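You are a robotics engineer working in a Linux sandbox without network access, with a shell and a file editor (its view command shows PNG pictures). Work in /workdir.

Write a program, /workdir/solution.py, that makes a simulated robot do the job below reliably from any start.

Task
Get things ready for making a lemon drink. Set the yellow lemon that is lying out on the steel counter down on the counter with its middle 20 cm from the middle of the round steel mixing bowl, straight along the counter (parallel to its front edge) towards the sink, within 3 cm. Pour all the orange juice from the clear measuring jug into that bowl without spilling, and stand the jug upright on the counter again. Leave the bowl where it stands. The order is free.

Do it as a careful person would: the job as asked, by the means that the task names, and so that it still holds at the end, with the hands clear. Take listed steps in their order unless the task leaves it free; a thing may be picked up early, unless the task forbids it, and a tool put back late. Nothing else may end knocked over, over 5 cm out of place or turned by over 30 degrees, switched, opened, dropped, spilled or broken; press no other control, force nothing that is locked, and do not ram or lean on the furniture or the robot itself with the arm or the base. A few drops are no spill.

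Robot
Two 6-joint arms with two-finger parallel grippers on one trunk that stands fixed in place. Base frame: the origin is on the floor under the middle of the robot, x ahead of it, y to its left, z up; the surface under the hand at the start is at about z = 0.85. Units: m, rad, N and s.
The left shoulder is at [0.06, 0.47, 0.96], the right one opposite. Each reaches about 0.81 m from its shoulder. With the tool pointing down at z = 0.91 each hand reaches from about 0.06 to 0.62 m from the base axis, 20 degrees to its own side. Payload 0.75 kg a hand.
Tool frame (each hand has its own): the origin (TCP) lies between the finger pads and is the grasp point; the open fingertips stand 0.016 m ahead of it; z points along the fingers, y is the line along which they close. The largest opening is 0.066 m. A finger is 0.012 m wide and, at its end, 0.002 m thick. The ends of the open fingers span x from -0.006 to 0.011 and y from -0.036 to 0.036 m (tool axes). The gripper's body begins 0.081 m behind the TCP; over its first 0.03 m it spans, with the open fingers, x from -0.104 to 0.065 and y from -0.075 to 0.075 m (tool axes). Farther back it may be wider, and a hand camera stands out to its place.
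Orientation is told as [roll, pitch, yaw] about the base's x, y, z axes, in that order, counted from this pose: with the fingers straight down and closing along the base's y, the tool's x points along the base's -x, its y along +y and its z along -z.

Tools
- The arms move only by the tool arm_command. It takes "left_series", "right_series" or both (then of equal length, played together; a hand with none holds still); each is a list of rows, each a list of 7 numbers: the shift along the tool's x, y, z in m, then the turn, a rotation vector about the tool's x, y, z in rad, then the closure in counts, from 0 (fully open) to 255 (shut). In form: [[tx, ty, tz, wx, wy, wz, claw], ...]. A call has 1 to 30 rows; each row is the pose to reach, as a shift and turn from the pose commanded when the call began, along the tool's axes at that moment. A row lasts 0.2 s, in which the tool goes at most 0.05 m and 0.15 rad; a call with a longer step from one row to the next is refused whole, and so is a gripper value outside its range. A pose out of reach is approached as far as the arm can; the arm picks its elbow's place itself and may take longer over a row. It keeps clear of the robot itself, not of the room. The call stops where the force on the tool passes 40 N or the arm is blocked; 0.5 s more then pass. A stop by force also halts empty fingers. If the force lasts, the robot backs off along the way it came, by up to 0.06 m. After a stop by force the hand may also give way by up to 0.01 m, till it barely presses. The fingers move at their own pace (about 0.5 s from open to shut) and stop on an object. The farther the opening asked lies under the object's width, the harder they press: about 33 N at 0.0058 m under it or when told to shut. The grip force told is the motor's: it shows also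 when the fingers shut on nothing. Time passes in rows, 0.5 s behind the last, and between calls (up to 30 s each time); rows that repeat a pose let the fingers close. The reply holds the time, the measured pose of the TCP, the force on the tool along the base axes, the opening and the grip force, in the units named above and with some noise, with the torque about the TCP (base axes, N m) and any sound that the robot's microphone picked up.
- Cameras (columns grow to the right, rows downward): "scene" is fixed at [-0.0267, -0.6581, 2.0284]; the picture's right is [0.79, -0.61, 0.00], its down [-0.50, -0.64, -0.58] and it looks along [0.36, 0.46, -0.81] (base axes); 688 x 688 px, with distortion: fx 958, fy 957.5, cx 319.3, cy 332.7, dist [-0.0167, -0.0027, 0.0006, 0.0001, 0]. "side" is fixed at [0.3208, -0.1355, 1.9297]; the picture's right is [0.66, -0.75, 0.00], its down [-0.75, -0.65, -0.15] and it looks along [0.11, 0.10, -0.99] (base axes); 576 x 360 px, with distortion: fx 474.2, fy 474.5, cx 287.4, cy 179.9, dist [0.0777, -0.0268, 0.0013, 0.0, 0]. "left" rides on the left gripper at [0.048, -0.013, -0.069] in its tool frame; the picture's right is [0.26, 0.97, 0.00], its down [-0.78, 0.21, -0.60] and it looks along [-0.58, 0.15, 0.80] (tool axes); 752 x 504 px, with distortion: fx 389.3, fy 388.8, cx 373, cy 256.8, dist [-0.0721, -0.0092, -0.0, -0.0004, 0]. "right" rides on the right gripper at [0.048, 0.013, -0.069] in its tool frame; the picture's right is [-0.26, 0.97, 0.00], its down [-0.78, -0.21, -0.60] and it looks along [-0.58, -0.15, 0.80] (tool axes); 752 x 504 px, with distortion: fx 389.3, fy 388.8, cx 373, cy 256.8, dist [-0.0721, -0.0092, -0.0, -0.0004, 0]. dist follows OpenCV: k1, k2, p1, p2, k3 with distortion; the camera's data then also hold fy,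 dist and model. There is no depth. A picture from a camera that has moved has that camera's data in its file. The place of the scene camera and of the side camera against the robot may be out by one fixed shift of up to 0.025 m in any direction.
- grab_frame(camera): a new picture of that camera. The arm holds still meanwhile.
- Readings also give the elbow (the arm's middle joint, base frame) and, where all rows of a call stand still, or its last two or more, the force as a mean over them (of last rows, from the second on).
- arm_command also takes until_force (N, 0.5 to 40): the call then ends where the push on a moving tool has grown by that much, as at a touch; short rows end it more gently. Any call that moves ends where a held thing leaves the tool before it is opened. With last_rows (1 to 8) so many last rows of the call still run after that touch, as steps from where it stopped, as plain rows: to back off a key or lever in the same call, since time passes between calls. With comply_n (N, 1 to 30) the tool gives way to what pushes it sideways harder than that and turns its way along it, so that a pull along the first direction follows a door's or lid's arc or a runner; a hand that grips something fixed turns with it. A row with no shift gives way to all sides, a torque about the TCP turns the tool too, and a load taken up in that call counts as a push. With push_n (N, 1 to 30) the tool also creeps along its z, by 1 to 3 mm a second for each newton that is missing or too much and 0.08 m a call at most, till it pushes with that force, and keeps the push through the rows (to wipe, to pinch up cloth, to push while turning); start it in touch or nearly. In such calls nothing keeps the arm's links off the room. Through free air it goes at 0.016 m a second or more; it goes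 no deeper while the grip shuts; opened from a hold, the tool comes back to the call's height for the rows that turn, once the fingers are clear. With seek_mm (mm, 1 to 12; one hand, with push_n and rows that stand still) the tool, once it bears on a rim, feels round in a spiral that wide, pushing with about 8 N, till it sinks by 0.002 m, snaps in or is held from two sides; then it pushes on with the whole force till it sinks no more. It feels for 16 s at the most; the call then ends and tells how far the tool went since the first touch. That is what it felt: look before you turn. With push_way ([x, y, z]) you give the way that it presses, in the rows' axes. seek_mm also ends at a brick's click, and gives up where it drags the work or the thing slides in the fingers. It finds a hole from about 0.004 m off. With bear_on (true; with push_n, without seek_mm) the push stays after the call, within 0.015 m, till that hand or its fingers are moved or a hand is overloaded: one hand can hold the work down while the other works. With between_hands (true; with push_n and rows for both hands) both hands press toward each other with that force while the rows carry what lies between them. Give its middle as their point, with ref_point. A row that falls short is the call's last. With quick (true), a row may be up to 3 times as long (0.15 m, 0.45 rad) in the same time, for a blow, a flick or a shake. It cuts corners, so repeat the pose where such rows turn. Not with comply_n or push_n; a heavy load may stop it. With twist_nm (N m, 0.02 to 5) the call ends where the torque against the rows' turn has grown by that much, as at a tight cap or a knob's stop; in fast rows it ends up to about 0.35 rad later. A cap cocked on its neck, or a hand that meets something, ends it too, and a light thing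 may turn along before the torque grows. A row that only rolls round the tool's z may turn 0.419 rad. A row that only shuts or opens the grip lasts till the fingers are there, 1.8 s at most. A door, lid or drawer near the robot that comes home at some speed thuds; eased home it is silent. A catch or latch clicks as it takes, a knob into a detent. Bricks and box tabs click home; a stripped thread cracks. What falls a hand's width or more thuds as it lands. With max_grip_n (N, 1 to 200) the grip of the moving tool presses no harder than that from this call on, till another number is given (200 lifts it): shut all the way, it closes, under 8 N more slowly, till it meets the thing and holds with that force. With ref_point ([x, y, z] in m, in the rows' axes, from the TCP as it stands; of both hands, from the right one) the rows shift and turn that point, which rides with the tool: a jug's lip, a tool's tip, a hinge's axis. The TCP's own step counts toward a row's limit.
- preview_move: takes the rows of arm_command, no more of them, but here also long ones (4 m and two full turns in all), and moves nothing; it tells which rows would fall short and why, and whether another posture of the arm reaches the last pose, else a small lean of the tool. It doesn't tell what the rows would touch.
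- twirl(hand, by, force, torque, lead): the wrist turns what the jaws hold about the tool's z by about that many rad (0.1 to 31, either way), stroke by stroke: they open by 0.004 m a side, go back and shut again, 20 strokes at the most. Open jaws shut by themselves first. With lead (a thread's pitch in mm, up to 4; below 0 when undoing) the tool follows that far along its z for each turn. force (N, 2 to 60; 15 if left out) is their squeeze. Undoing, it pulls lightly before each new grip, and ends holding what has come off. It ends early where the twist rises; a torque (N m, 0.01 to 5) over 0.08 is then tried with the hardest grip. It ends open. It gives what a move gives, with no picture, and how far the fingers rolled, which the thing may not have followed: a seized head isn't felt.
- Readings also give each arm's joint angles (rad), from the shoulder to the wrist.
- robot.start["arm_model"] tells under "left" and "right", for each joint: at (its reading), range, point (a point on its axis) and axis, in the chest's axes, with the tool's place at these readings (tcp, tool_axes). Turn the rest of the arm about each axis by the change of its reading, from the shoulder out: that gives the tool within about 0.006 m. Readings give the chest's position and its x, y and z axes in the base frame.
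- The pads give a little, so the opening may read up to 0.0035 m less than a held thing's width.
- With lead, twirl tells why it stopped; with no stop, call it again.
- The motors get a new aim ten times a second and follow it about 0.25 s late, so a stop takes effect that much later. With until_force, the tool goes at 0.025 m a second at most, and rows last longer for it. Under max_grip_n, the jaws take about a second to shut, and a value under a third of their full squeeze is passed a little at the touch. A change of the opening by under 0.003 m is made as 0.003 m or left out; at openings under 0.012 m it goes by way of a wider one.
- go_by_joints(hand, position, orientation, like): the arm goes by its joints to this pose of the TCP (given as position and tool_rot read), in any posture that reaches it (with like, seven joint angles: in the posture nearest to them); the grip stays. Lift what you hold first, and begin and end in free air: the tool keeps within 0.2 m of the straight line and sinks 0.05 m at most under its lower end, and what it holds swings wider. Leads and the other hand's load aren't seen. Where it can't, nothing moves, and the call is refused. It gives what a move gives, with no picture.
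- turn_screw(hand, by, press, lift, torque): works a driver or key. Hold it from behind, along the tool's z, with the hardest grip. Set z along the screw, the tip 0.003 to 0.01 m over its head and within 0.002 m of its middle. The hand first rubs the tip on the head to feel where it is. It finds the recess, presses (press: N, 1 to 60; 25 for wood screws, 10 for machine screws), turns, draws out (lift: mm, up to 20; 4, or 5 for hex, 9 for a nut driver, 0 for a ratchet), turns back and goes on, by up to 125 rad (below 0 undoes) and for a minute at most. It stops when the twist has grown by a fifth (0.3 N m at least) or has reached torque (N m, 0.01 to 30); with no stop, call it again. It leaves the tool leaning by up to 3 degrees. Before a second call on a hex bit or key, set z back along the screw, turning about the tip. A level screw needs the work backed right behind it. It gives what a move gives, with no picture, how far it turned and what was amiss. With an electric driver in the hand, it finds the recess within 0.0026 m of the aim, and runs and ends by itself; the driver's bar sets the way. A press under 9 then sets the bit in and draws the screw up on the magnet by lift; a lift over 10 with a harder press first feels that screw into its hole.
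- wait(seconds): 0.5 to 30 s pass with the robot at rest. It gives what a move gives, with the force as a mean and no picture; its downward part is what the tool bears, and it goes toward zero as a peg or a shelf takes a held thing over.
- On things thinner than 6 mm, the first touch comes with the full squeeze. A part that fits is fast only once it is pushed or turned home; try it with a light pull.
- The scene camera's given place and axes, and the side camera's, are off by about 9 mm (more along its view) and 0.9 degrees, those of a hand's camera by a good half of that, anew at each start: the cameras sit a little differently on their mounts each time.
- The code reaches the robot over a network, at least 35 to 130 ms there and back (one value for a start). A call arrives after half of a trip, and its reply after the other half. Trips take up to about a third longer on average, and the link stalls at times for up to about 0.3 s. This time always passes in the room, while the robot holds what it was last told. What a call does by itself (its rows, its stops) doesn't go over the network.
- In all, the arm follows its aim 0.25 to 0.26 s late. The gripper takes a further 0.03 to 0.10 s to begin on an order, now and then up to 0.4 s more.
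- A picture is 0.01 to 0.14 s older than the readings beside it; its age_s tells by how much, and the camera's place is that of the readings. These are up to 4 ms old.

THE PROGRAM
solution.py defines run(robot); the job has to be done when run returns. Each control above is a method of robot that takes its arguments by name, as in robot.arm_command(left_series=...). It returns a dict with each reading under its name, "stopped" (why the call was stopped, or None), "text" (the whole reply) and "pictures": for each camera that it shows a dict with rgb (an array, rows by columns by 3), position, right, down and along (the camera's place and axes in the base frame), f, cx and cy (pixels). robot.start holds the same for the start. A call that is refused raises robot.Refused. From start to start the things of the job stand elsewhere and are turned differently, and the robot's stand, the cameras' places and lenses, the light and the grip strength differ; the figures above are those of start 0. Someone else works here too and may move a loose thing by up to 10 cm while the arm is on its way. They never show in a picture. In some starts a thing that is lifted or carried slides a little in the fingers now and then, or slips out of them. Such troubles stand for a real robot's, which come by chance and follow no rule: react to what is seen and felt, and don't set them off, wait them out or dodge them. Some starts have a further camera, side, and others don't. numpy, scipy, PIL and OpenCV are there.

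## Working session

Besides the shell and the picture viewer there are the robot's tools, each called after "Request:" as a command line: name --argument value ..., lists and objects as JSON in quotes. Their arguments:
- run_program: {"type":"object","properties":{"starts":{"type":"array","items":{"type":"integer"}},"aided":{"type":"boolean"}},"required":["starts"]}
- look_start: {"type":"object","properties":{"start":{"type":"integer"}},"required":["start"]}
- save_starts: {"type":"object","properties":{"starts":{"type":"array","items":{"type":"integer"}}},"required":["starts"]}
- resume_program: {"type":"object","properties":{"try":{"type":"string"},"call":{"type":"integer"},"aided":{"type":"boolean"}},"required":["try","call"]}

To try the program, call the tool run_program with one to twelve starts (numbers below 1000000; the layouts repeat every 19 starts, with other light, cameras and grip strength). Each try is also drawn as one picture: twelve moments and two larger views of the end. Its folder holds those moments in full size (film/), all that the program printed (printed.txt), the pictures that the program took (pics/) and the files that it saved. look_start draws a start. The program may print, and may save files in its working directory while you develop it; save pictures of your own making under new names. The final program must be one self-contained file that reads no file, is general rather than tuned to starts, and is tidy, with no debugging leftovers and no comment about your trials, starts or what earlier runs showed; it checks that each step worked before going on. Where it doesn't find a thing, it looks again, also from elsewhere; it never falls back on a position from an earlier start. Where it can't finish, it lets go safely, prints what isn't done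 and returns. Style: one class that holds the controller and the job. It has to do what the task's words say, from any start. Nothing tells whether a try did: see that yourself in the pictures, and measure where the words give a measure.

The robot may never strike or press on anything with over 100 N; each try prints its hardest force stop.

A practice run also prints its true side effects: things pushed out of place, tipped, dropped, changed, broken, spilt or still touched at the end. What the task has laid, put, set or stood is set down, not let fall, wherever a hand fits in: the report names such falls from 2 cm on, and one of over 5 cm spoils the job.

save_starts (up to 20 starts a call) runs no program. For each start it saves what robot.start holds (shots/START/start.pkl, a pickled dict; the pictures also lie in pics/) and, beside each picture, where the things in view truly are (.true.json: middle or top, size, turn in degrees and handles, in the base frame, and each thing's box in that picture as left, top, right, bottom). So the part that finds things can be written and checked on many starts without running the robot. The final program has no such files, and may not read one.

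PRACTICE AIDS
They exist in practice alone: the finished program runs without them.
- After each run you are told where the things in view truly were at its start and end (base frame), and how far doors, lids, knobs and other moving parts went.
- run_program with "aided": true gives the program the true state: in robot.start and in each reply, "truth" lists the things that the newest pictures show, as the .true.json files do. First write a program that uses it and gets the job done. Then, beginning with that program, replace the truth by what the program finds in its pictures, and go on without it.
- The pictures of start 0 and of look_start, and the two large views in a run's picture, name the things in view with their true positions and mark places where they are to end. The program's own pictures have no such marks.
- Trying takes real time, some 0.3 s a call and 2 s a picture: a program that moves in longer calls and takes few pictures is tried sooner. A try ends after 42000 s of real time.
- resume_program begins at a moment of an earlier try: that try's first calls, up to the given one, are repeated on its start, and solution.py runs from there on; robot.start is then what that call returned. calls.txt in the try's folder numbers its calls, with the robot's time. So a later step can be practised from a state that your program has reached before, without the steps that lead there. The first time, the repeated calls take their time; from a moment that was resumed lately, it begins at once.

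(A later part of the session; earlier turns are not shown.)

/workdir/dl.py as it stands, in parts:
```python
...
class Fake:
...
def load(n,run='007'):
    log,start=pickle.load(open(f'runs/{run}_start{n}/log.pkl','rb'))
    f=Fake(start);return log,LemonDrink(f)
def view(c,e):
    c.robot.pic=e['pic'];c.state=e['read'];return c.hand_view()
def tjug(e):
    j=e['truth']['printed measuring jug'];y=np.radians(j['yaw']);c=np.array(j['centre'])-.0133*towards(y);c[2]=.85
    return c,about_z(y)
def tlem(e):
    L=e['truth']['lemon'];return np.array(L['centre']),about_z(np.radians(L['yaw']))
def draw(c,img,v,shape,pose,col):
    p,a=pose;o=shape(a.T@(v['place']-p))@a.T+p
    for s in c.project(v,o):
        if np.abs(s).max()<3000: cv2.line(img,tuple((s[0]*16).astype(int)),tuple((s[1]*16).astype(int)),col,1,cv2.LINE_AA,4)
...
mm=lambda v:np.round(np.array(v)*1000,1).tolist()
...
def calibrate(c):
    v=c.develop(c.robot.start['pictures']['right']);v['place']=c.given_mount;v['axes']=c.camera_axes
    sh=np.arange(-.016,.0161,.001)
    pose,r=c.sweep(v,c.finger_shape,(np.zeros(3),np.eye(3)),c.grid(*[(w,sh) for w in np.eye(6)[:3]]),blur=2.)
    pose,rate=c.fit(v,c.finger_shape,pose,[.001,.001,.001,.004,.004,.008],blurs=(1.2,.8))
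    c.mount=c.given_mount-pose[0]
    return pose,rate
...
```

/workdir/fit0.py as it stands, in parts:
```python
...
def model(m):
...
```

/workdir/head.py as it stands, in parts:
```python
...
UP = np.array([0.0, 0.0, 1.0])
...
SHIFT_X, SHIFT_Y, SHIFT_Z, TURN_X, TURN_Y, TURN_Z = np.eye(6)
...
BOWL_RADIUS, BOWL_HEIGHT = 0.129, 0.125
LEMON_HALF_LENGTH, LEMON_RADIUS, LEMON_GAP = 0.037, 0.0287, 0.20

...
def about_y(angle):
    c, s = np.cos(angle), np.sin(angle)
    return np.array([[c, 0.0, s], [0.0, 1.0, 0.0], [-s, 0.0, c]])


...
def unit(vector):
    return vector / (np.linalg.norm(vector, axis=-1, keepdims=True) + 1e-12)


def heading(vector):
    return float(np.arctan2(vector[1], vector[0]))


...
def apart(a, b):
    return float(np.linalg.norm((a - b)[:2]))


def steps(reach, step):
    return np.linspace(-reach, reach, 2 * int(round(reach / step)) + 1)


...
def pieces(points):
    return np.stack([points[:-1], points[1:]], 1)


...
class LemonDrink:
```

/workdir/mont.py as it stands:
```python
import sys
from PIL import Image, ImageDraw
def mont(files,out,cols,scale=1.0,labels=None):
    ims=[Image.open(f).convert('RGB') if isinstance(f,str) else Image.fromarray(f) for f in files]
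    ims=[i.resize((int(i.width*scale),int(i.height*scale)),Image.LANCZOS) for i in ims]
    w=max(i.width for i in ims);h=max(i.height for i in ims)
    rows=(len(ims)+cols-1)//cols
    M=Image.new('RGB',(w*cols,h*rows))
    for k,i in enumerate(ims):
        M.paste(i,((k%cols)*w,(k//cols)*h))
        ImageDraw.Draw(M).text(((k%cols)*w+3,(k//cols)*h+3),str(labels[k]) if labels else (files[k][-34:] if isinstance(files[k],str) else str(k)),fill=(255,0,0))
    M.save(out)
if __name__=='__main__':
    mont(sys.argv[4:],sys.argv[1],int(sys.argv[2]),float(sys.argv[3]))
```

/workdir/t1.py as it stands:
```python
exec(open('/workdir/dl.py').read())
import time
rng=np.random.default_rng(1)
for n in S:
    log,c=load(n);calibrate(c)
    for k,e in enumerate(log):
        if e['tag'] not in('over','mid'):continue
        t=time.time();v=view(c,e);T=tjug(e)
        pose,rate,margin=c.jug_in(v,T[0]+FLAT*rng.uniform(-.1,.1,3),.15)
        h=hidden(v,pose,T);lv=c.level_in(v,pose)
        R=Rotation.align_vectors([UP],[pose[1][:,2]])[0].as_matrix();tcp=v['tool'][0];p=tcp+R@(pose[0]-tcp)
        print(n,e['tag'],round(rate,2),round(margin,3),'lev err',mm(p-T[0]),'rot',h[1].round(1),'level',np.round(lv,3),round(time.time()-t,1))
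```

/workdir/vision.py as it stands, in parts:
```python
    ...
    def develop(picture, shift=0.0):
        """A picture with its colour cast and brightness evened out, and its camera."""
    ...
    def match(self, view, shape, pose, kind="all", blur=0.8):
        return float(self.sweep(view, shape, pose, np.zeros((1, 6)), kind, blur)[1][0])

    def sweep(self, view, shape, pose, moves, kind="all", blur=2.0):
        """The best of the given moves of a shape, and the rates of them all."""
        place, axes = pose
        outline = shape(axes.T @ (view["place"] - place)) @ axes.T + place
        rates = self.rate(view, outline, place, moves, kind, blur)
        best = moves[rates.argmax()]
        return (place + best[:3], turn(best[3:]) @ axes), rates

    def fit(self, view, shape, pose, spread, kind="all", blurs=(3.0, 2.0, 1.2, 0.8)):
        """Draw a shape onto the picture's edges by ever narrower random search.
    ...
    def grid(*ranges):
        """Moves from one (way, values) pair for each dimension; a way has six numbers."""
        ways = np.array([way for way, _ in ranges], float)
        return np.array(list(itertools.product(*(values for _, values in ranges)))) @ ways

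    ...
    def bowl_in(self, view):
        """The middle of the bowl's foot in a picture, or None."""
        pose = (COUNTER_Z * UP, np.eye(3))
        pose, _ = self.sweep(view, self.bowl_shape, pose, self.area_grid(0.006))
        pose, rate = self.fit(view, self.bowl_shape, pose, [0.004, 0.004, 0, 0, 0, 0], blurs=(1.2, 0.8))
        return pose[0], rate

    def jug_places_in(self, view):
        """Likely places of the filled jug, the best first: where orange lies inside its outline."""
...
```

View /workdir/v/a.png

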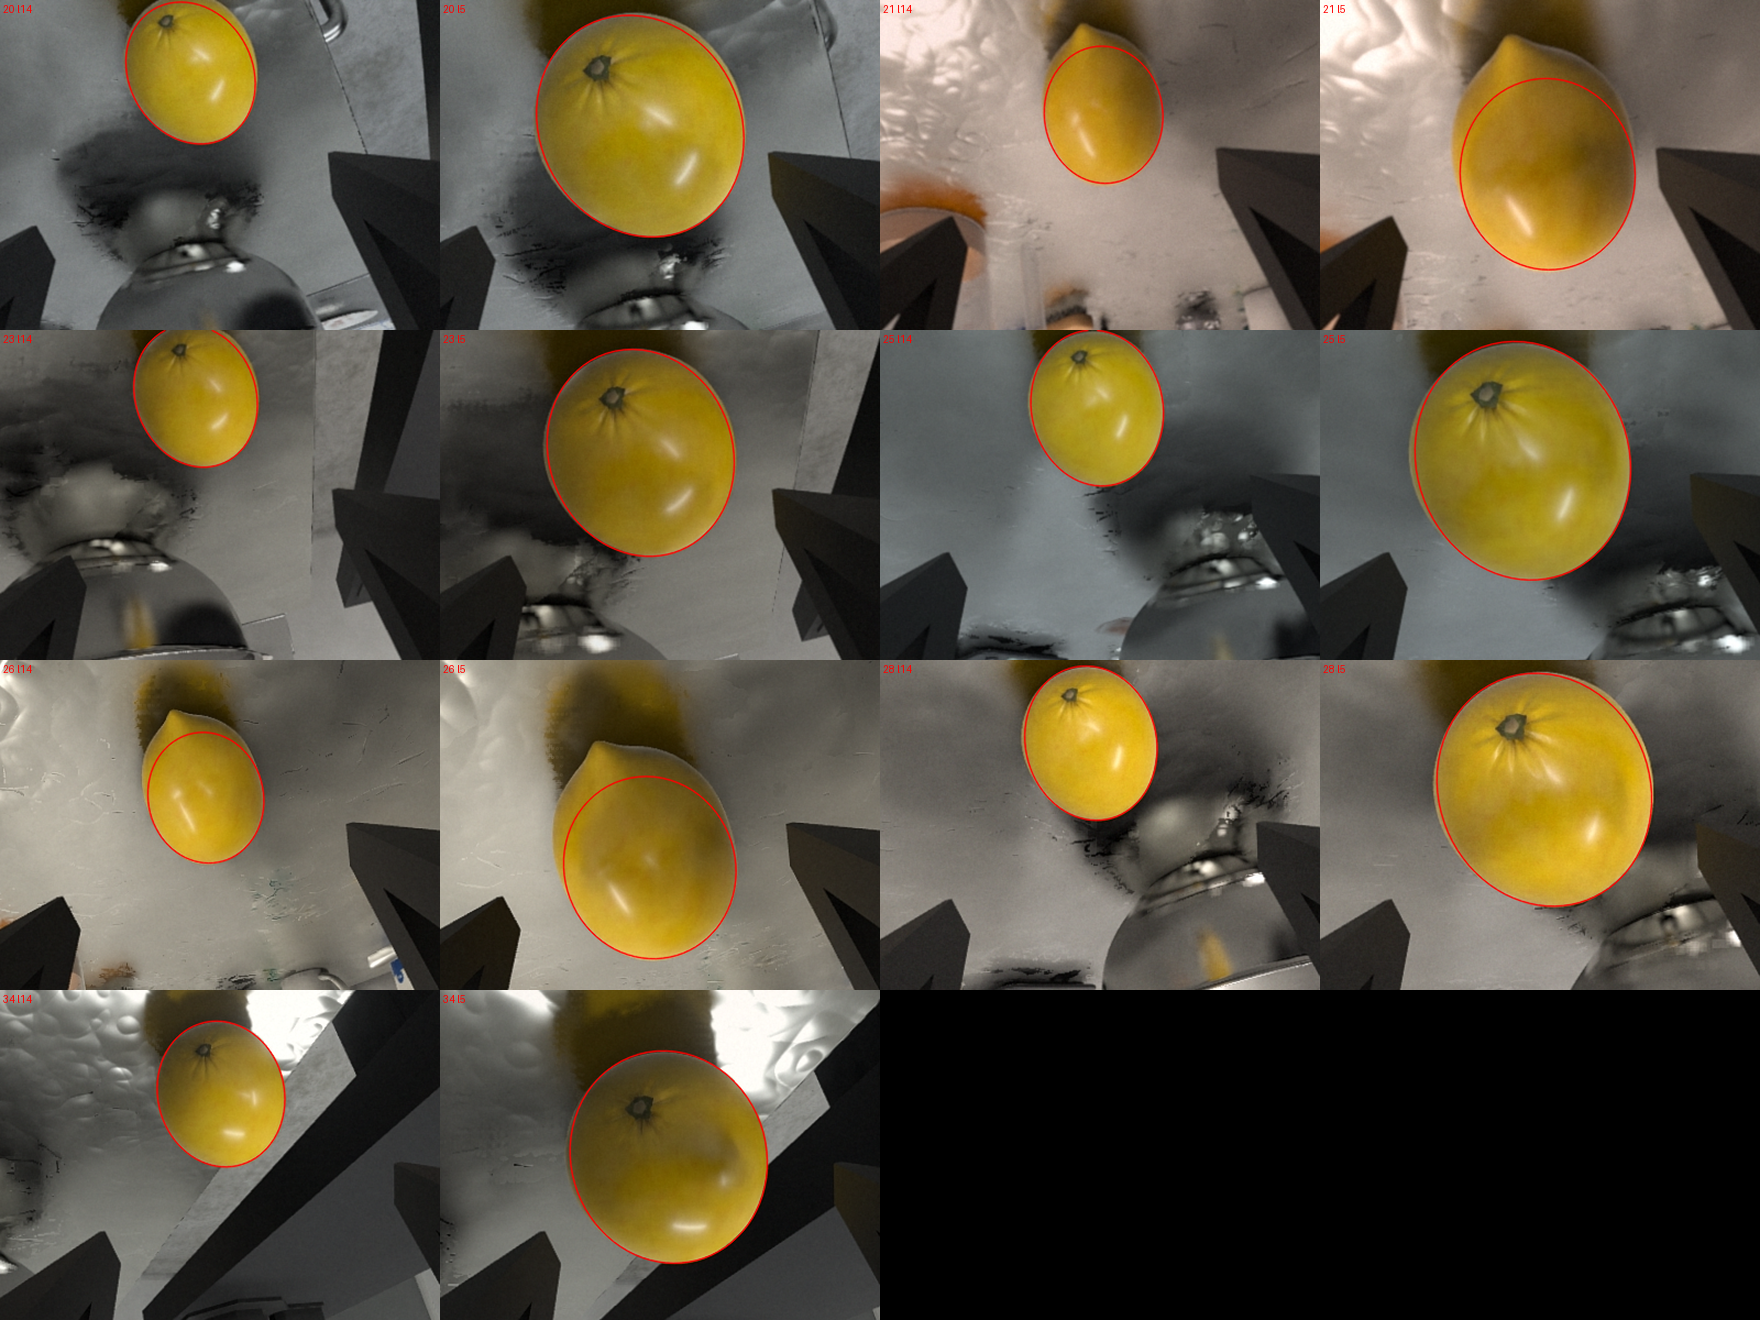

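```bash
cd /workdir
cat > t3.py <<'EOF'
exec(open('/workdir/dl.py').read())
import time
P=dict(a1=.038,a2=.038,b=.0287,n1=2.,n2=2.,tip=.046)
def shape_of(P):
    t=np.linspace(0,np.pi/2,12)
    x=np.r_[P['a1']*np.cos(t)**(2/P['n1']),-P['a2']*np.cos(t[::-1])**(2/P['n2']),-P['tip']]
    r=np.r_[P['b']*np.sin(t)**(2/P['n1']),P['b']*np.sin(t[::-1])**(2/P['n2']),0]
    an=np.linspace(0,2*np.pi,48,endpoint=False)
    pts=np.stack([x[:,None]+0*an,r[:,None]*np.cos(an),r[:,None]*np.sin(an)],-1).reshape(-1,3)
    def shape(eye):
        w=unit(-eye);u=unit(np.cross(w,[1,.01,0]));vv=np.cross(w,u);d=pts-eye
        q=np.stack([d@u,d@vv],1)/(d@w)[:,None]
        h=cv2.convexHull((q*1000).astype(np.float32),returnPoints=False).ravel();h=np.r_[h,h[0]]
        s=np.r_[0,np.cumsum(np.linalg.norm(np.diff(q[h],axis=0),axis=1))];g=np.linspace(0,s[-1],61)
        return pieces(np.stack([np.interp(g,s,pts[h,i]) for i in range(3)],1))
    return shape
V=[]
for n in S:
    log,c=load(n);calibrate(c)
    for k,e in enumerate(log):
        if e['tag'] not in('l14','l5') and (n,k) not in((20,0),(21,1),(28,1),(35,0)):continue
        v=view(c,e);T=tlem(e);T=(T[0]+.004*T[1][:,0],T[1]);best=None
        for pitch in(-.3,-.15,0,.15):
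            far=e['tag']=='over'
            pose,r=c.sweep(v,shape_of(P),(T[0],T[1]@about_y(pitch)),c.grid(*[(w,steps(.04 if far else .02,.004 if far else .0025)) for w in(SHIFT_X,SHIFT_Y,SHIFT_Z)]),'colour',3.)
            o=c.fit(v,shape_of(P),pose,[.003,.003,.003,.1,.1,.1],'all')
            if best is None or o[1]>best[1]:best=o
        V.append([c,v,best[0],best[1],T,n,e])
def score(P,blur):
    sh=shape_of(P);return np.mean([c.match(v,sh,pose,'all',blur) for c,v,pose,*_ in V])
for it in range(6):
    blur=[3,2.,2,1.2,1.2,.8][it]
    for k in('a1','a2','n1','n2','tip'):
        st=.03 if k[0]=='n' else .0003
        vals=P[k]+st*np.arange(-5,6);P[k]=float(vals[np.argmax([score({**P,k:x},blur) for x in vals])])
    for w in V: w[2],w[3]=w[0].fit(w[1],shape_of(P),w[2],[.002,.002,.002,.07,.07,.07],blurs=(2.,1.2,.8))
    print({k:round(x,4) for k,x in P.items()},score(P,.8),flush=True)
ims=[];lab=[]
for c,v,p2,r2,T,n,e in V:
    tcp,ax=v['tool']
    print(n,e['tag'],round(r2,2),mm(ax.T@(p2[0]-T[0])),'yaw',round((np.degrees(heading(p2[1][:,0])-heading(T[1][:,0]))+180)%360-180),'stem up',round(np.degrees(np.arcsin(p2[1][2,0]))))
    if e['tag']!='over':
        img=e['pic']['rgb'].copy();draw(c,img,v,shape_of(P),p2,(255,0,0));ims.append(img[0:300,180:580]);lab.append(f"{n} {e['tag']}")
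mont(ims,'v/a.png',5,.8,lab)
EOF
python3 t3.py
```

```text
{'a1': 0.0365, 'a2': 0.0368, 'b': 0.0287, 'n1': 2.0, 'n2': 1.97, 'tip': 0.0451} 0.6004134017217104
{'a1': 0.0362, 'a2': 0.0371, 'b': 0.0287, 'n1': 2.0, 'n2': 1.94, 'tip': 0.0445} 0.6020927769085238
{'a1': 0.0359, 'a2': 0.0371, 'b': 0.0287, 'n1': 2.0, 'n2': 1.94, 'tip': 0.0439} 0.6053185402774794
{'a1': 0.0359, 'a2': 0.0374, 'b': 0.0287, 'n1': 2.0, 'n2': 1.94, 'tip': 0.0436} 0.6082587937399927
{'a1': 0.0359, 'a2': 0.0377, 'b': 0.0287, 'n1': 2.0, 'n2': 1.94, 'tip': 0.0433} 0.612528408681227
{'a1': 0.0359, 'a2': 0.038, 'b': 0.0287, 'n1': 2.0, 'n2': 1.94, 'tip': 0.043} 0.6161363851566685
20 over 0.7 [-9.7, -14.6, 5.7] yaw 5 stem up 2
20 l14 0.58 [4.2, -0.9, 8.8] yaw 13 stem up 9
20 l5 0.59 [2.9, 6.2, 4.0] yaw 6 stem up 7
21 over 0.7 [14.3, -20.9, 3.6] yaw 7 stem up 4
21 l14 0.64 [-6.5, 3.9, -5.7] yaw -3 stem up 27
21 l5 0.63 [-3.1, 4.0, -5.0] yaw -1 stem up 25
23 l14 0.54 [9.7, -3.3, 6.3] yaw 1 stem up 17
23 l5 0.61 [7.0, 1.9, 4.7] yaw 1 stem up 8
25 l14 0.64 [0.6, 0.9, -3.9] yaw 5 stem up 2
25 l5 0.62 [1.8, -2.4, -2.7] yaw 2 stem up 4
26 l14 0.61 [-11.9, -6.5, -1.2] yaw 3 stem up 24
26 l5 0.6 [-9.6, -4.4, 1.4] yaw 4 stem up 23
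28 over 0.57 [11.3, -0.3, 22.3] yaw -13 stem up 2
28 l14 0.62 [2.4, -0.4, -1.6] yaw 4 stem up 5
28 l5 0.57 [1.8, 3.5, 0.8] yaw 4 stem up 5
34 l14 0.64 [-3.6, -4.2, -3.2] yaw 3 stem up 4
34 l5 0.6 [-2.8, -2.5, -1.0] yaw 4 stem up 4
35 over 0.63 [-0.7, 6.6, -14.7] yaw 7 stem up 1
```

View /workdir/v/a.png

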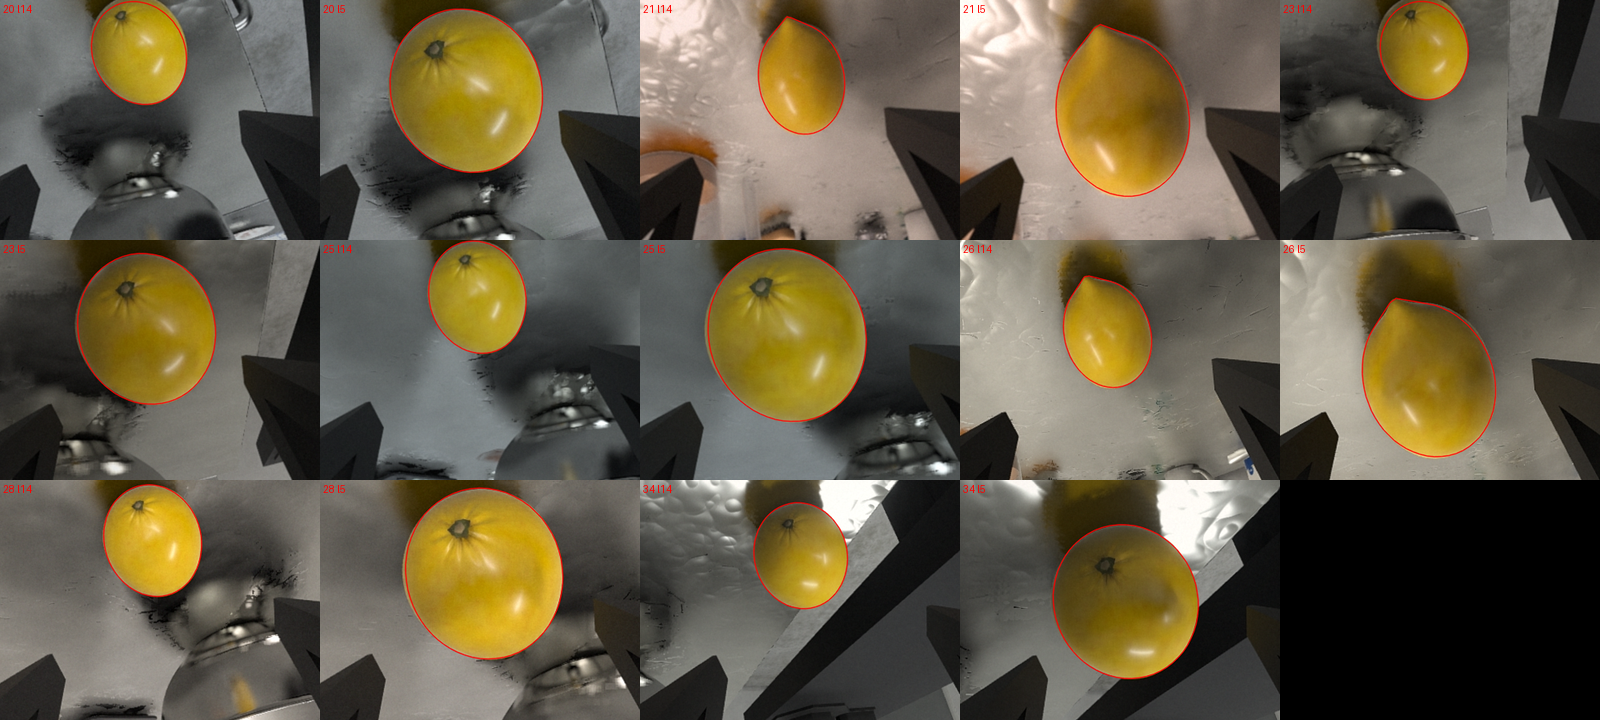

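```bash
cd /workdir && cat > t3b.py <<'EOF'
exec(open('/workdir/dl.py').read())
import time
V=[]
for n in S:
    log,c=load(n);calibrate(c)
    for k,e in enumerate(log):
        if e['tag'] not in('l14','l5'):continue
        v=view(c,e);T=tlem(e);T=(T[0]+.004*T[1][:,0],T[1]);V.append((c,v,T,n,e))
for LEMON_HALF_LENGTH in(.038,.0395):
  ims=[];lab=[];print(LEMON_HALF_LENGTH)
  for c,v,T,n,e in V:
    t=time.time();out=[]
    for pitch in(-.25,0,.25):
        pose,r=c.sweep(v,c.lemon_shape,(T[0],T[1]@about_y(pitch)),c.grid(*[(w,steps(.021,.003)) for w in(SHIFT_X,SHIFT_Y,SHIFT_Z)]),'colour',3.)
        out.append(c.fit(v,c.lemon_shape,pose,[.003,.003,.003,.1,.1,.1],'all'))
    p2,r2=max(out,key=lambda o:o[1]);tcp,ax=v['tool']
    print(n,e['tag'],[round(o[1],2) for o in out],mm(ax.T@(p2[0]-T[0])),'yaw',round((np.degrees(heading(p2[1][:,0])-heading(T[1][:,0]))+180)%360-180),'stem up',round(np.degrees(np.arcsin(p2[1][2,0]))),round(time.time()-t,1))
    img=e['pic']['rgb'].copy();draw(c,img,v,c.lemon_shape,p2,(255,0,0));ims.append(img[0:300,180:580]);lab.append(f"{n} {e['tag']}")
mont(ims,'v/a.png',5,.8,lab)
EOF
python3 t3b.py
```

```text
0.038
20 l14 [0.58, 0.57, 0.47] [3.9, -0.6, 8.8] yaw 11 stem up 14 0.9
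20 l5 [0.58, 0.57, 0.53] [2.2, 6.2, 4.9] yaw 4 stem up 11 0.9
21 l14 [0.61, 0.58, 0.54] [-6.4, 3.7, -2.2] yaw -5 stem up 26 0.9
21 l5 [0.61, 0.59, 0.48] [-3.0, 4.1, -4.2] yaw -3 stem up 22 1.0
23 l14 [0.54, 0.53, 0.54] [10.0, -4.3, 9.9] yaw 8 stem up 7 0.9
23 l5 [0.6, 0.6, 0.52] [6.4, 1.9, 5.4] yaw 0 stem up 12 0.9
25 l14 [0.59, 0.62, 0.6] [-1.2, 0.4, 1.9] yaw 8 stem up 3 0.9
25 l5 [0.62, 0.62, 0.62] [1.1, -2.4, -1.9] yaw 0 stem up 8 0.9
26 l14 [0.55, 0.55, 0.55] [-13.5, -6.4, -1.4] yaw -1 stem up 5 0.9
26 l5 [0.6, 0.6, 0.46] [-9.1, -4.3, 1.2] yaw 0 stem up 19 1.0
28 l14 [0.61, 0.6, 0.48] [1.8, -0.3, -0.5] yaw 3 stem up 10 0.9
28 l5 [0.58, 0.58, 0.53] [1.0, 3.6, 1.8] yaw 2 stem up 9 0.9
34 l14 [0.63, 0.63, 0.62] [-4.2, -4.2, -2.2] yaw 2 stem up 8 0.9
34 l5 [0.6, 0.6, 0.6] [-3.3, -2.5, -0.4] yaw 3 stem up 8 0.9
0.0395
20 l14 [0.58, 0.56, 0.56] [3.7, -0.6, 9.2] yaw 10 stem up 17 0.8
20 l5 [0.58, 0.58, 0.5] [1.8, 6.3, 5.5] yaw 3 stem up 13 0.8
21 l14 [0.61, 0.61, 0.58] [-7.0, 3.6, -1.6] yaw -5 stem up 18 0.9
21 l5 [0.61, 0.61, 0.48] [-3.7, 3.9, -3.6] yaw -3 stem up 17 0.9
23 l14 [0.54, 0.53, 0.53] [8.8, -3.6, 9.5] yaw 3 stem up 21 0.9
23 l5 [0.61, 0.6, 0.52] [6.1, 1.9, 5.8] yaw 0 stem up 14 0.9
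25 l14 [0.59, 0.62, 0.54] [-1.6, 0.4, 2.6] yaw 7 stem up 6 0.8
25 l5 [0.62, 0.62, 0.62] [0.7, -2.4, -1.4] yaw 0 stem up 10 0.9
26 l14 [0.59, 0.56, 0.55] [-12.5, -6.9, 1.8] yaw -1 stem up 15 0.9
26 l5 [0.6, 0.6, 0.5] [-9.7, -4.3, 1.5] yaw -1 stem up 14 0.9
28 l14 [0.61, 0.6, 0.43] [1.3, -0.3, 0.8] yaw 2 stem up 11 0.9
28 l5 [0.58, 0.57, 0.42] [0.9, 3.6, 1.8] yaw 2 stem up 12 0.8
34 l14 [0.64, 0.63, 0.63] [-4.5, -4.2, -2.0] yaw 2 stem up 11 0.8
34 l5 [0.59, 0.6, 0.6] [-3.9, -2.5, 0.3] yaw 2 stem up 9 0.8
```

```bash
cd /workdir
cat e3.py; ls runs; cat runs/006*/printed.txt | cut -c1-220 | head -60
```

```text
LIP=np.array([-.0732,0,.142])
def run(robot):
    s=Exp(robot);c,y,h=s.jug();B=np.array(s.truth['steel mixing bowl']['centre'])
    radial=np.arctan2(c[1]+.47,c[0]-.06);down=np.radians(25)
    side=max([1,-1],key=lambda k:np.cos(y+k*np.pi/2-radial))
    Rg=toolR(side*np.pi/2,down);gj=np.array([.094,0,.095])+.003*Rg[:,2]
    R=Rz(y)@Rg;g=c+Rz(y)@gj
    pre=g-.08*R[:,2]
    s.grip(115)
    s.jgo(pre+[0,0,.15],R,ik(pre+[0,0,.15],R));s.say('up');s.pic('right','up')
    s.exact(pre,R,1);s.say('pre');s.pic('right','pre')
    s.exact(g-.04*R[:,2],R,1,step=.015);s.pic('right','near')
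    s.exact(g,R,1,step=.015);s.say('at');s.pic('right','at');s.tj('at')
    s.grip(255);s.say('shut')
    p0=s.cp.copy();R00=s.cR.copy()
    s.exact(g+[0,0,.17],R,1,step=.015);s.say('lift');s.tj('lift');s.pic('right','lift')
    rad=unit((B-SH)*[1,1,0]);ra=np.arctan2(rad[1],rad[0]);dist=np.linalg.norm((B-SH)[:2])
    e=ra+side*np.radians(80);delta=-side*np.radians(20);off=max(0.0,dist-.78)
    e0=np.array([np.cos(e),np.sin(e),0]);k=np.cross(Z,e0)
    def pose(t):
        th=np.radians(t);Rj=rv(k*th)@Rz(e+np.pi+delta)
        S=B*[1,1,0]-.02*e0-(off+.14*max(0,1-t/45)**1.)*rad+[0,0,.975+.025+max(0,.145*np.cos(th))]
        return S+Rj@(gj-LIP),Rj@Rg
    s.exact(*pose(0),1,step=.015,astep=.06);s.say('stage');s.tj('stage')
    dp=s.cp-pose(0)[0];dR=s.cR@pose(0)[1].T
    def go(a,b,st):
        s.path([(pose(t)[0]+dp,dR@pose(t)[1]) for t in np.linspace(a,b,int(abs(b-a)/st)+1)[1:]])
    t0=0
    for t in (45,55,62,69,76,83,90,97,108):
        go(t0,t,3 if t==45 else 1);t0=t;s.say(f'th{t}');print('    true err',np.round(s.pose()[0]-pose(t)[0],3));s.tj(f'th{t}');s.pic('side',f'th{t}')
        if t in(69,90): s.pic('right',f'th{t}')
    s.upd(robot.wait(seconds=2));s.tj('end');print(s.truth['steel mixing bowl'])
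    go(108,0,4);s.say('back')
    s.exact(g+[0,0,.17],R,0,step=.02,astep=.08);s.exact(g+[0,0,.02],R,1,step=.02);s.tj('low')
    s.move(p0,R00,step=.005);s.say('down');s.tj('down');s.grip(115);s.move(s.cp-.08*R[:,2],step=.015);s.move(s.cp+[0,0,.12]);s.tj('away');s.pic('side','away')
    s.save()
002_start11
003_start10
004_start9
005_start9
006_start5
007_start20
007_start21
007_start23
007_start25
007_start26
007_start28
007_start34
007_start35
up t 5.2 p [ 0.3151 -0.1126  1.13  ] err mm [-0.9 -2.   2.5] rot err [-0.3 -0.1 -0.3] q [ 1.374  0.075  1.632 -1.15   1.407  1.639] F [0.5, 3.5, 6.2] T [-0.13, 0.1, -0.29] w 0.036 g 0.1 None []
pre t 8.0 p [ 0.3164 -0.1106  0.9751] err mm [ 0.3 -0.1  3.3] rot err [-0.  -0.5 -0.1] q [ 1.372  0.265  1.929 -1.278  1.223  2.112] F [-1.0, 3.6, 6.3] T [-0.12, -0.03, -0.27] w 0.036 g 0.0 None []
at t 12.5 p [ 0.3894 -0.116   0.9431] err mm [-0.8 -2.7 -3.2] rot err [-1.2 -0.2 -0. ] q [ 1.187  0.372  1.887 -1.398  1.066  2.142] F [-5.6, -13.1, 1.6] T [-0.01, 0.03, 0.27] w 0.036 g 0.0 None []
   JUG at {'centre': [0.384, -0.199, 0.922], 'size': [0.173, 0.12, 0.145], 'yaw': 84.0, 'tilt': 0, 'foot_top_z': [0.85, 0.995], 'handles': [[0.392, -0.119, 0.93]]}
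shut t 14.3 p [ 0.3896 -0.1159  0.943 ] err mm [-0.6 -2.6 -3.3] rot err [-1.7  0.1  0.2] q [ 1.185  0.372  1.885 -1.393  1.065  2.126] F [-4.7, -8.2, 1.3] T [-0.36, -0.16, -0.24] w 0.0099 g 32.7 None []
lift t 18.1 p [ 0.3873 -0.1169  1.1117] err mm [  0.    3.1 -25.6] rot err [-1.6  1.6 -0.8] q [ 1.19   0.138  1.606 -1.161  1.225  1.602] F [1.5, -1.4, -12.6] T [0.58, 0.14, 0.24] w 0.0095 g 32.9 None []
   JUG lift {'centre': [0.384, -0.196, 1.083], 'size': [0.173, 0.12, 0.145], 'yaw': 85.0, 'tilt': 6, 'foot_top_z': [1.0, 1.165], 'handles': [[0.391, -0.118, 1.099]]}
stage t 25.5 p [0.1995 0.0936 1.0908] err mm [ -2.4  -0.3 -21.7] rot err [-2.4  0.9  0. ] q [ 1.225  0.19   1.599  0.892  0.398 -1.002] F [-6.2, -10.2, -6.8] T [0.0, 0.16, -0.03] w 0.0095 g 32.7 None []
   JUG stage {'centre': [0.28, 0.094, 1.067], 'size': [0.173, 0.12, 0.145], 'yaw': 178.0, 'tilt': 7, 'foot_top_z': [0.983, 1.152], 'handles': [[0.201, 0.097, 1.084]]}
th45 t 29.3 p [0.2824 0.2135 1.1772] err mm [ -2.1   3.3 -18.7] rot err [-2.3  0.2 -0.1] q [ 1.082  0.848  0.445  1.121  0.768 -0.33 ] F [-16.5, -25.5, -9.3] T [0.14, 0.2, -0.26] w 0.0095 g 32.7 None []
    true err [ 0.001  0.005 -0.003]
   JUG th45 {'centre': [0.326, 0.229, 1.112], 'size': [0.173, 0.12, 0.145], 'yaw': -172.0, 'tilt': 52, 'foot_top_z': [0.988, 1.237], 'handles': [[0.278, 0.219, 1.177]]}
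th55 t 32.2 p [0.3    0.2102 1.1835] err mm [  0.8   5.5 -17.2] rot err [-1.9  0.   0.2] q [ 1.047  0.883  0.424  1.288  0.761 -0.319] F [-4.9, -6.0, -0.8] T [-0.05, -0.06, -0.37] w 0.0095 g 33.5 None []
    true err [ 0.003  0.007 -0.001]
   JUG th55 {'centre': [0.333, 0.229, 1.114], 'size': [0.173, 0.12, 0.145], 'yaw': -165.0, 'tilt': 62, 'foot_top_z': [0.99, 1.238], 'handles': [[0.296, 0.215, 1.184]]}
th62 t 34.6 p [0.3123 0.2083 1.1751] err mm [  0.6   8.3 -25.6] rot err [-2.4  0.3  0.1] q [ 1.028  0.88   0.497  1.443  0.742 -0.367] F [10.0, 14.7, 1.6] T [-0.28, -0.09, 0.28] w 0.0095 g 33.3 None []
    true err [ 0.003  0.01  -0.01 ]
   JUG th62 {'centre': [0.338, 0.228, 1.102], 'size': [0.173, 0.12, 0.145], 'yaw': -162.0, 'tilt': 67, 'foot_top_z': [0.982, 1.223], 'handles': [[0.308, 0.214, 1.176]]}
th69 t 37.0 p [0.3272 0.2027 1.1736] err mm [  1.4   8.  -24.3] rot err [-2.3  0.2  0. ] q [ 1.007  0.878  0.548  1.597  0.738 -0.412] F [8.4, 14.9, 0.6] T [-0.2, -0.08, -0.31] w 0.0095 g 32.6 None []
    true err [ 0.004  0.009 -0.009]
   JUG th69 {'centre': [0.344, 0.225, 1.1], 'size': [0.173, 0.12, 0.145], 'yaw': -153.0, 'tilt': 74, 'foot_top_z': [0.984, 1.217], 'handles': [[0.322, 0.208, 1.176]]}
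th76 t 39.5 p [0.3411 0.1954 1.178 ] err mm [ -0.3   6.6 -14.5] rot err [-1.7 -0.2  0.2] q [ 0.984  0.876  0.583  1.738  0.749 -0.438] F [4.8, 8.4, 3.1] T [-0.23, -0.02, -0.21] w 0.0092 g 33.2 None []
    true err [0.002 0.008 0.001]
   JUG th76 {'centre': [0.35, 0.222, 1.105], 'size': [0.173, 0.12, 0.145], 'yaw': -137.0, 'tilt': 81, 'foot_top_z': [0.994, 1.217], 'handles': [[0.336, 0.201, 1.182]]}
th83 t 41.9 p [0.3574 0.1872 1.1741] err mm [ -0.8   4.7 -10.3] rot err [-1.1 -0.7 -0. ] q [ 0.962  0.876  0.641  1.894  0.771 -0.487] F [3.8, 8.5, 4.0] T [-0.2, 0.0, -0.35] w 0.0092 g 32.8 None []
    true err [0.002 0.006 0.005]
   JUG th83 {'centre': [0.358, 0.217, 1.101], 'size': [0.173, 0.12, 0.145], 'yaw': -118.0, 'tilt': 87, 'foot_top_z': [0.996, 1.205], 'handles': [[0.353, 0.192, 1.177]]}
th90 t 44.2 p [0.3755 0.1791 1.1654] err mm [-0.4  3.2 -8.4] rot err [-1.2 -0.6  0.1] q [ 0.939  0.892  0.679  2.023  0.799 -0.503] F [4.1, 7.2, 4.1] T [-0.27, -0.08, -0.31] w 0.0092 g 32.8 None []
    true err [0.002 0.005 0.007]
   JUG th90 {'centre': [0.368, 0.212, 1.095], 'size': [0.173, 0.12, 0.145], 'yaw': -98.0, 'tilt': 94, 'foot_top_z': [0.989, 1.201], 'handles': [[0.371, 0.184, 1.171]]}
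th97 t 46.6 p [0.3938 0.1724 1.1685] err mm [ -0.5   3.4 -10. ] rot err [-1.2 -0.8 -0.1] q [ 0.92   0.913  0.66   2.103  0.798 -0.454] F [-3.9, -4.3, 2.7] T [-0.3, -0.1, -0.32] w 0.0092 g 33.5 None []
    true err [0.002 0.005 0.006]
   JUG th97 {'centre': [0.378, 0.208, 1.102], 'size': [0.173, 0.12, 0.145], 'yaw': -81.0, 'tilt': 101, 'foot_top_z': [0.988, 1.215], 'handles': [[0.39, 0.177, 1.175]]}
th108 t 49.7 p [0.4232 0.1643 1.1671] err mm [ -0.6   6.4 -13.9] rot err [-2.  -0.5  0. ] q [ 0.895  0.967  0.599  2.203  0.78  -0.339] F [-20.7, -26.6, -3.6] T [-0.02, -0.36, 0.25] w 0.0092 g 33.1 None []
    true err [0.002 0.008 0.002]
   JUG th108 {'centre': [0.395, 0.204, 1.107], 'size': [0.173, 0.12, 0.145], 'yaw': -61.0, 'tilt': 112, 'foot_top_z': [0.986, 1.227], 'handles': [[0.42, 0.168, 1.175]]}
   JUG end {'centre': [0.396, 0.204, 1.107], 'size': [0.173, 0.12, 0.145], 'yaw': -61.0, 'tilt': 112, 'foot_top_z': [0.986, 1.228], 'handles': [[0.421, 0.168, 1.175]]}
{'name': 'steel mixing bowl', 'centre': [0.473, 0.23, 0.912], 'size': [0.26, 0.256, 0.125], 'yaw': -90.0, 'tilt': 0, 'foot_top_z': [0.85, 0.975]}
back t 58.9 p [0.2063 0.0997 1.0875] err mm [  4.4   5.8 -25. ] rot err [-2.8  1.3 -0.3] q [ 1.215  0.22   1.566  0.883  0.41  -0.99 ] F [8.7, 18.2, -1.0] T [-0.14, 0.35, 0.21] w 0.0092 g 32.9 None []
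   JUG low {'centre': [0.382, -0.196, 0.934], 'size': [0.173, 0.12, 0.145], 'yaw': 83.0, 'tilt': 5, 'foot_top_z': [0.854, 1.015], 'handles': [[0.391, -0.117, 0.948]]}
down t 68.4 p [ 0.3897 -0.1125  0.9508] err mm [-0.5  0.8  4.5] rot err [-1.2 -0.6  0.6] q [ 1.189  0.363  1.874 -1.398  1.068  2.119] F [-0.9, 1.7, 6.7] T [-0.49, -0.03, -0.35] w 0.0092 g 33.4 None []
   JUG down {'centre': [0.383, -0.193, 0.926], 'size': [0.173, 0.12, 0.145], 'yaw': 83.0, 'tilt': 3, 'foot_top_z': [0.848, 1.004], 'handles': [[0.393, -0.114, 0.937]]}
   JUG away {'centre': [0.384, -0.196, 0.922], 'size': [0.173, 0.12, 0.145], 'yaw': 83.0, 'tilt': 0, 'foot_top_z': [0.85, 0.995], 'handles': [[0.395, -0.117, 0.93]]}
```

```bash
cd /workdir && sed -i 's/LEMON_HALF_LENGTH, LEMON_RADIUS, LEMON_GAP = 0.037, 0.0287, 0.20/LEMON_HALF_LENGTH, LEMON_RADIUS, LEMON_GAP = 0.040, 0.0287, 0.20/' head.py && cat > t5.py <<'EOF'
exec(open('/workdir/dl.py').read())
import json,glob
def truth(s):
    T={}
    for f in glob.glob(f'shots/{s}/pics/*.true.json'):
        for t in json.load(open(f))['things']: T[t['name']]=t
    return T
for s in range(19):
    d=pickle.load(open(f'shots/{s}/start.pkl','rb'));T=truth(s);e={'truth':T};J=tjug(e);B=np.array(T['steel mixing bowl']['centre']);c=LemonDrink(Fake(d))
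    for cam in c.fixed:
        v=c.develop(d['pictures'][cam]);b=c.bowl_in(v);js=c.jug_places_in(v)
        pose,r=c.sweep(v,c.jug_shape,J,c.grid((SHIFT_X,steps(.07,.002)),(SHIFT_Y,steps(.07,.002))),blur=1.2)
        print(s,cam,'bowl',round(b[1],2),mm((b[0]-B)[:2]),'jugfit',round(float(r.max()),2),'rel',mm((b[0]-B-pose[0]+J[0])[:2]),'cands',[(round(float(a),2),round(float(e),2),int(1000*apart(p,J[0]))) for a,e,p,q in js])
for n in S:
    log,c=load(n);calibrate(c)
    for e in log:
        if e['tag']!='bowl':continue
        v=view(c,e);B=np.array(e['truth']['steel mixing bowl']['centre']);p,r=c.bowl_in(v)
        pose,rr=c.sweep(v,c.bowl_shape,(p,np.eye(3)),c.grid(*[(w,steps(.04,.004)) for w in(SHIFT_X,SHIFT_Y,SHIFT_Z)]),blur=3.)
        pose,r2=c.fit(v,c.bowl_shape,pose,[.01,.01,.01,.06,.06,0])
        R=Rotation.align_vectors([UP],[pose[1][:,2]])[0].as_matrix();tcp=v['tool'][0];q=tcp+R@(pose[0]-tcp)
        print(n,round(r,2),mm((p-B)[:2]),round(r2,2),mm((q-B)[:2]),mm(q[2]-.85))
EOF
python3 t5.py
```

```text
0 scene bowl 0.4 [17.1, 9.8] jugfit 0.3 rel [-0.9, -2.2] cands [(0.68, 0.1, 208), (0.38, 0.4, 22)]
0 side bowl 0.38 [6.4, -14.6] jugfit 0.38 rel [-5.6, -6.6] cands [(0.99, 0.41, 14), (0.51, 0.11, 217)]
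1 scene bowl 0.37 [12.0, -7.4] jugfit 0.25 rel [8.0, 8.6] cands [(0.85, 0.17, 17), (0.27, 0.23, 22), (0.27, 0.07, 665)]
1 side bowl 0.51 [8.6, -22.9] jugfit 0.21 rel [-3.4, 3.1] cands [(0.57, 0.26, 29), (0.4, 0.15, 289), (0.21, 0.09, 667)]
2 scene bowl 0.36 [-4.0, -34.4] jugfit 0.25 rel [-2.0, -4.4] cands [(0.51, 0.26, 30)]
2 side bowl 0.48 [-4.7, -21.9] jugfit 0.16 rel [3.3, 2.1] cands [(0.56, 0.17, 23), (0.4, 0.07, 298), (0.21, 0.13, 596)]
3 scene bowl 0.39 [31.4, 12.8] jugfit 0.35 rel [7.4, 4.8] cands [(0.6, 0.36, 24)]
3 side bowl 0.37 [13.9, -22.0] jugfit 0.19 rel [-2.1, -6.0] cands [(0.77, 0.26, 20), (0.37, 0.02, 251)]
4 scene bowl 0.41 [3.5, -12.6] jugfit 0.2 rel [-4.5, 1.4] cands [(0.79, 0.1, 175), (0.59, 0.18, 15)]
4 side bowl 0.46 [36.6, -3.7] jugfit 0.28 rel [-1.4, -1.7] cands [(0.45, 0.06, 267), (0.32, 0.3, 37)]
5 scene bowl 0.37 [8.7, 6.1] jugfit 0.35 rel [2.7, -3.9] cands [(0.47, 0.13, 27), (0.26, 0.04, 209), (0.25, 0.35, 12)]
5 side bowl 0.42 [6.9, 10.7] jugfit 0.3 rel [4.9, 6.7] cands [(0.78, 0.34, 4), (0.49, 0.1, 238)]
6 scene bowl 0.34 [12.3, -12.8] jugfit 0.18 rel [0.3, -2.8] cands [(0.56, 0.22, 15), (0.32, 0.11, 543), (0.22, 0.05, 18)]
6 side bowl 0.45 [9.8, -9.8] jugfit 0.16 rel [3.8, 8.2] cands [(0.55, 0.17, 18), (0.34, 0.1, 240), (0.26, 0.08, 602)]
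7 scene bowl 0.37 [-16.3, 36.1] jugfit 0.29 rel [7.7, 16.1] cands [(0.6, 0.23, 33), (0.53, 0.11, 125), (0.33, 0.15, 680)]
7 side bowl 0.5 [-25.3, -12.3] jugfit 0.25 rel [2.7, 3.7] cands [(0.91, 0.33, 32), (0.45, 0.15, 121)]
8 scene bowl 0.32 [19.5, 20.6] jugfit 0.15 rel [1.5, -3.4] cands [(0.56, 0.18, 28), (0.28, 0.07, 202), (0.23, 0.17, 676)]
8 side bowl 0.53 [8.3, 20.6] jugfit 0.26 rel [4.3, -1.4] cands [(0.86, 0.27, 22), (0.45, 0.06, 287), (0.22, 0.14, 628)]
9 scene bowl 0.34 [-1.6, -13.5] jugfit 0.28 rel [2.4, 0.5] cands [(0.45, 0.28, 14), (0.27, 0.09, 17)]
9 side bowl 0.44 [-18.8, 4.8] jugfit 0.4 rel [1.2, 2.8] cands [(0.99, 0.48, 20), (0.51, 0.11, 165)]
10 scene bowl 0.37 [7.4, -18.9] jugfit 0.36 rel [7.4, -8.9] cands [(0.73, 0.07, 254), (0.5, 0.36, 11), (0.36, 0.15, 22)]
10 side bowl 0.48 [8.8, -7.9] jugfit 0.28 rel [-3.2, -1.9] cands [(0.94, 0.39, 12), (0.44, 0.11, 297)]
11 scene bowl 0.4 [-12.0, -5.3] jugfit 0.33 rel [2.0, 0.7] cands [(0.84, 0.35, 14)]
11 side bowl 0.49 [4.3, -12.8] jugfit 0.28 rel [2.3, 1.2] cands [(0.93, 0.32, 14), (0.42, 0.08, 242)]
12 scene bowl 0.39 [-17.0, -9.4] jugfit 0.33 rel [-1.0, 0.6] cands [(0.63, 0.06, 153), (0.57, 0.36, 20)]
12 side bowl 0.42 [-17.5, -7.6] jugfit 0.35 rel [-1.5, 2.4] cands [(0.78, 0.37, 18), (0.6, 0.12, 170)]
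13 scene bowl 0.37 [-26.7, -6.6] jugfit 0.31 rel [-10.7, 1.4] cands [(0.63, 0.26, 16)]
13 side bowl 0.44 [-14.4, -25.5] jugfit 0.25 rel [3.6, -1.5] cands [(0.96, 0.33, 29), (0.4, 0.07, 285), (0.2, 0.13, 497)]
14 scene bowl 0.36 [-20.1, -24.3] jugfit 0.33 rel [-4.1, -4.3] cands [(0.82, 0.27, 28), (0.28, 0.16, 24)]
14 side bowl 0.44 [-9.7, -11.9] jugfit 0.18 rel [-1.7, 0.1] cands [(0.58, 0.21, 14), (0.47, 0.11, 244), (0.24, 0.08, 629)]
15 scene bowl 0.3 [-17.7, 56.3] jugfit 0.14 rel [-3.7, 12.3] cands [(0.48, 0.22, 48), (0.31, 0.1, 585)]
15 side bowl 0.45 [14.6, 15.3] jugfit 0.36 rel [-1.4, -0.7] cands [(0.73, 0.37, 21), (0.62, 0.11, 170)]
16 scene bowl 0.36 [21.2, -46.9] jugfit 0.14 rel [13.2, -28.9] cands [(0.28, 0.11, 471), (0.27, 0.18, 20)]
16 side bowl 0.47 [-9.5, -25.9] jugfit 0.29 rel [-1.5, 2.1] cands [(0.95, 0.38, 30), (0.41, 0.08, 330), (0.21, 0.17, 487)]
17 scene bowl 0.27 [0.0, -28.3] jugfit 0.33 rel [4.0, -14.3] cands [(0.88, 0.36, 14), (0.54, 0.11, 215)]
17 side bowl 0.47 [-1.8, -1.6] jugfit 0.14 rel [-3.8, 0.4] cands [(0.57, 0.18, 3), (0.39, 0.07, 223), (0.26, 0.06, 607)]
18 scene bowl 0.43 [5.4, -4.1] jugfit 0.19 rel [1.4, -4.1] cands [(0.85, 0.25, 5), (0.44, 0.1, 119), (0.23, 0.1, 41)]
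18 side bowl 0.39 [11.3, -12.8] jugfit 0.22 rel [1.3, 3.2] cands [(0.66, 0.21, 19), (0.45, 0.1, 230)]
20 0.24 [23.3, 13.7] 0.38 [-7.8, 12.7] -2.2
21 0.31 [7.5, -7.2] 0.41 [8.4, -1.4] -0.5
23 0.28 [17.7, 0.7] 0.4 [5.0, 6.1] -1.0
25 0.34 [-5.5, -2.4] 0.41 [-0.4, -1.5] 0.1
26 0.2 [77.4, 195.8] 0.23 [78.0, 189.3] -5.9
28 0.28 [5.1, -4.9] 0.38 [-4.2, 6.0] -2.8
34 0.25 [-1.9, 17.3] 0.34 [-11.6, 8.7] 2.2
35 0.23 [16.4, 29.5] 0.37 [-6.0, 6.8] 3.5
```

```bash
cd /workdir
python3 - <<'EOF'
exec(open('/workdir/dl.py').read())
for n in S:
    log,c=load(n)
    print(n,{k:float(np.abs(np.array(log[0]['truth'][k]['centre'])-log[-1]['truth'][k]['centre']).max()) for k in log[0]['truth']})
print(c.limits,c.shoulder)
import json,glob
for s in range(19):
    T={}
    for f in glob.glob(f'shots/{s}/pics/*.true.json'):
        for t in json.load(open(f))['things']: T[t['name']]=t
    J=tjug({'truth':T});print(s,'jug',J[0][:2],round(np.degrees(heading(J[1][:,0]))),'lemon',T['lemon']['centre'][:2],T['lemon']['yaw'],'bowl',T['steel mixing bowl']['centre'][:2])
print(list(T))
EOF
```

```text
Traceback (most recent call last):
  File "<stdin>", line 4, in <module>
KeyError: 'centre'
```

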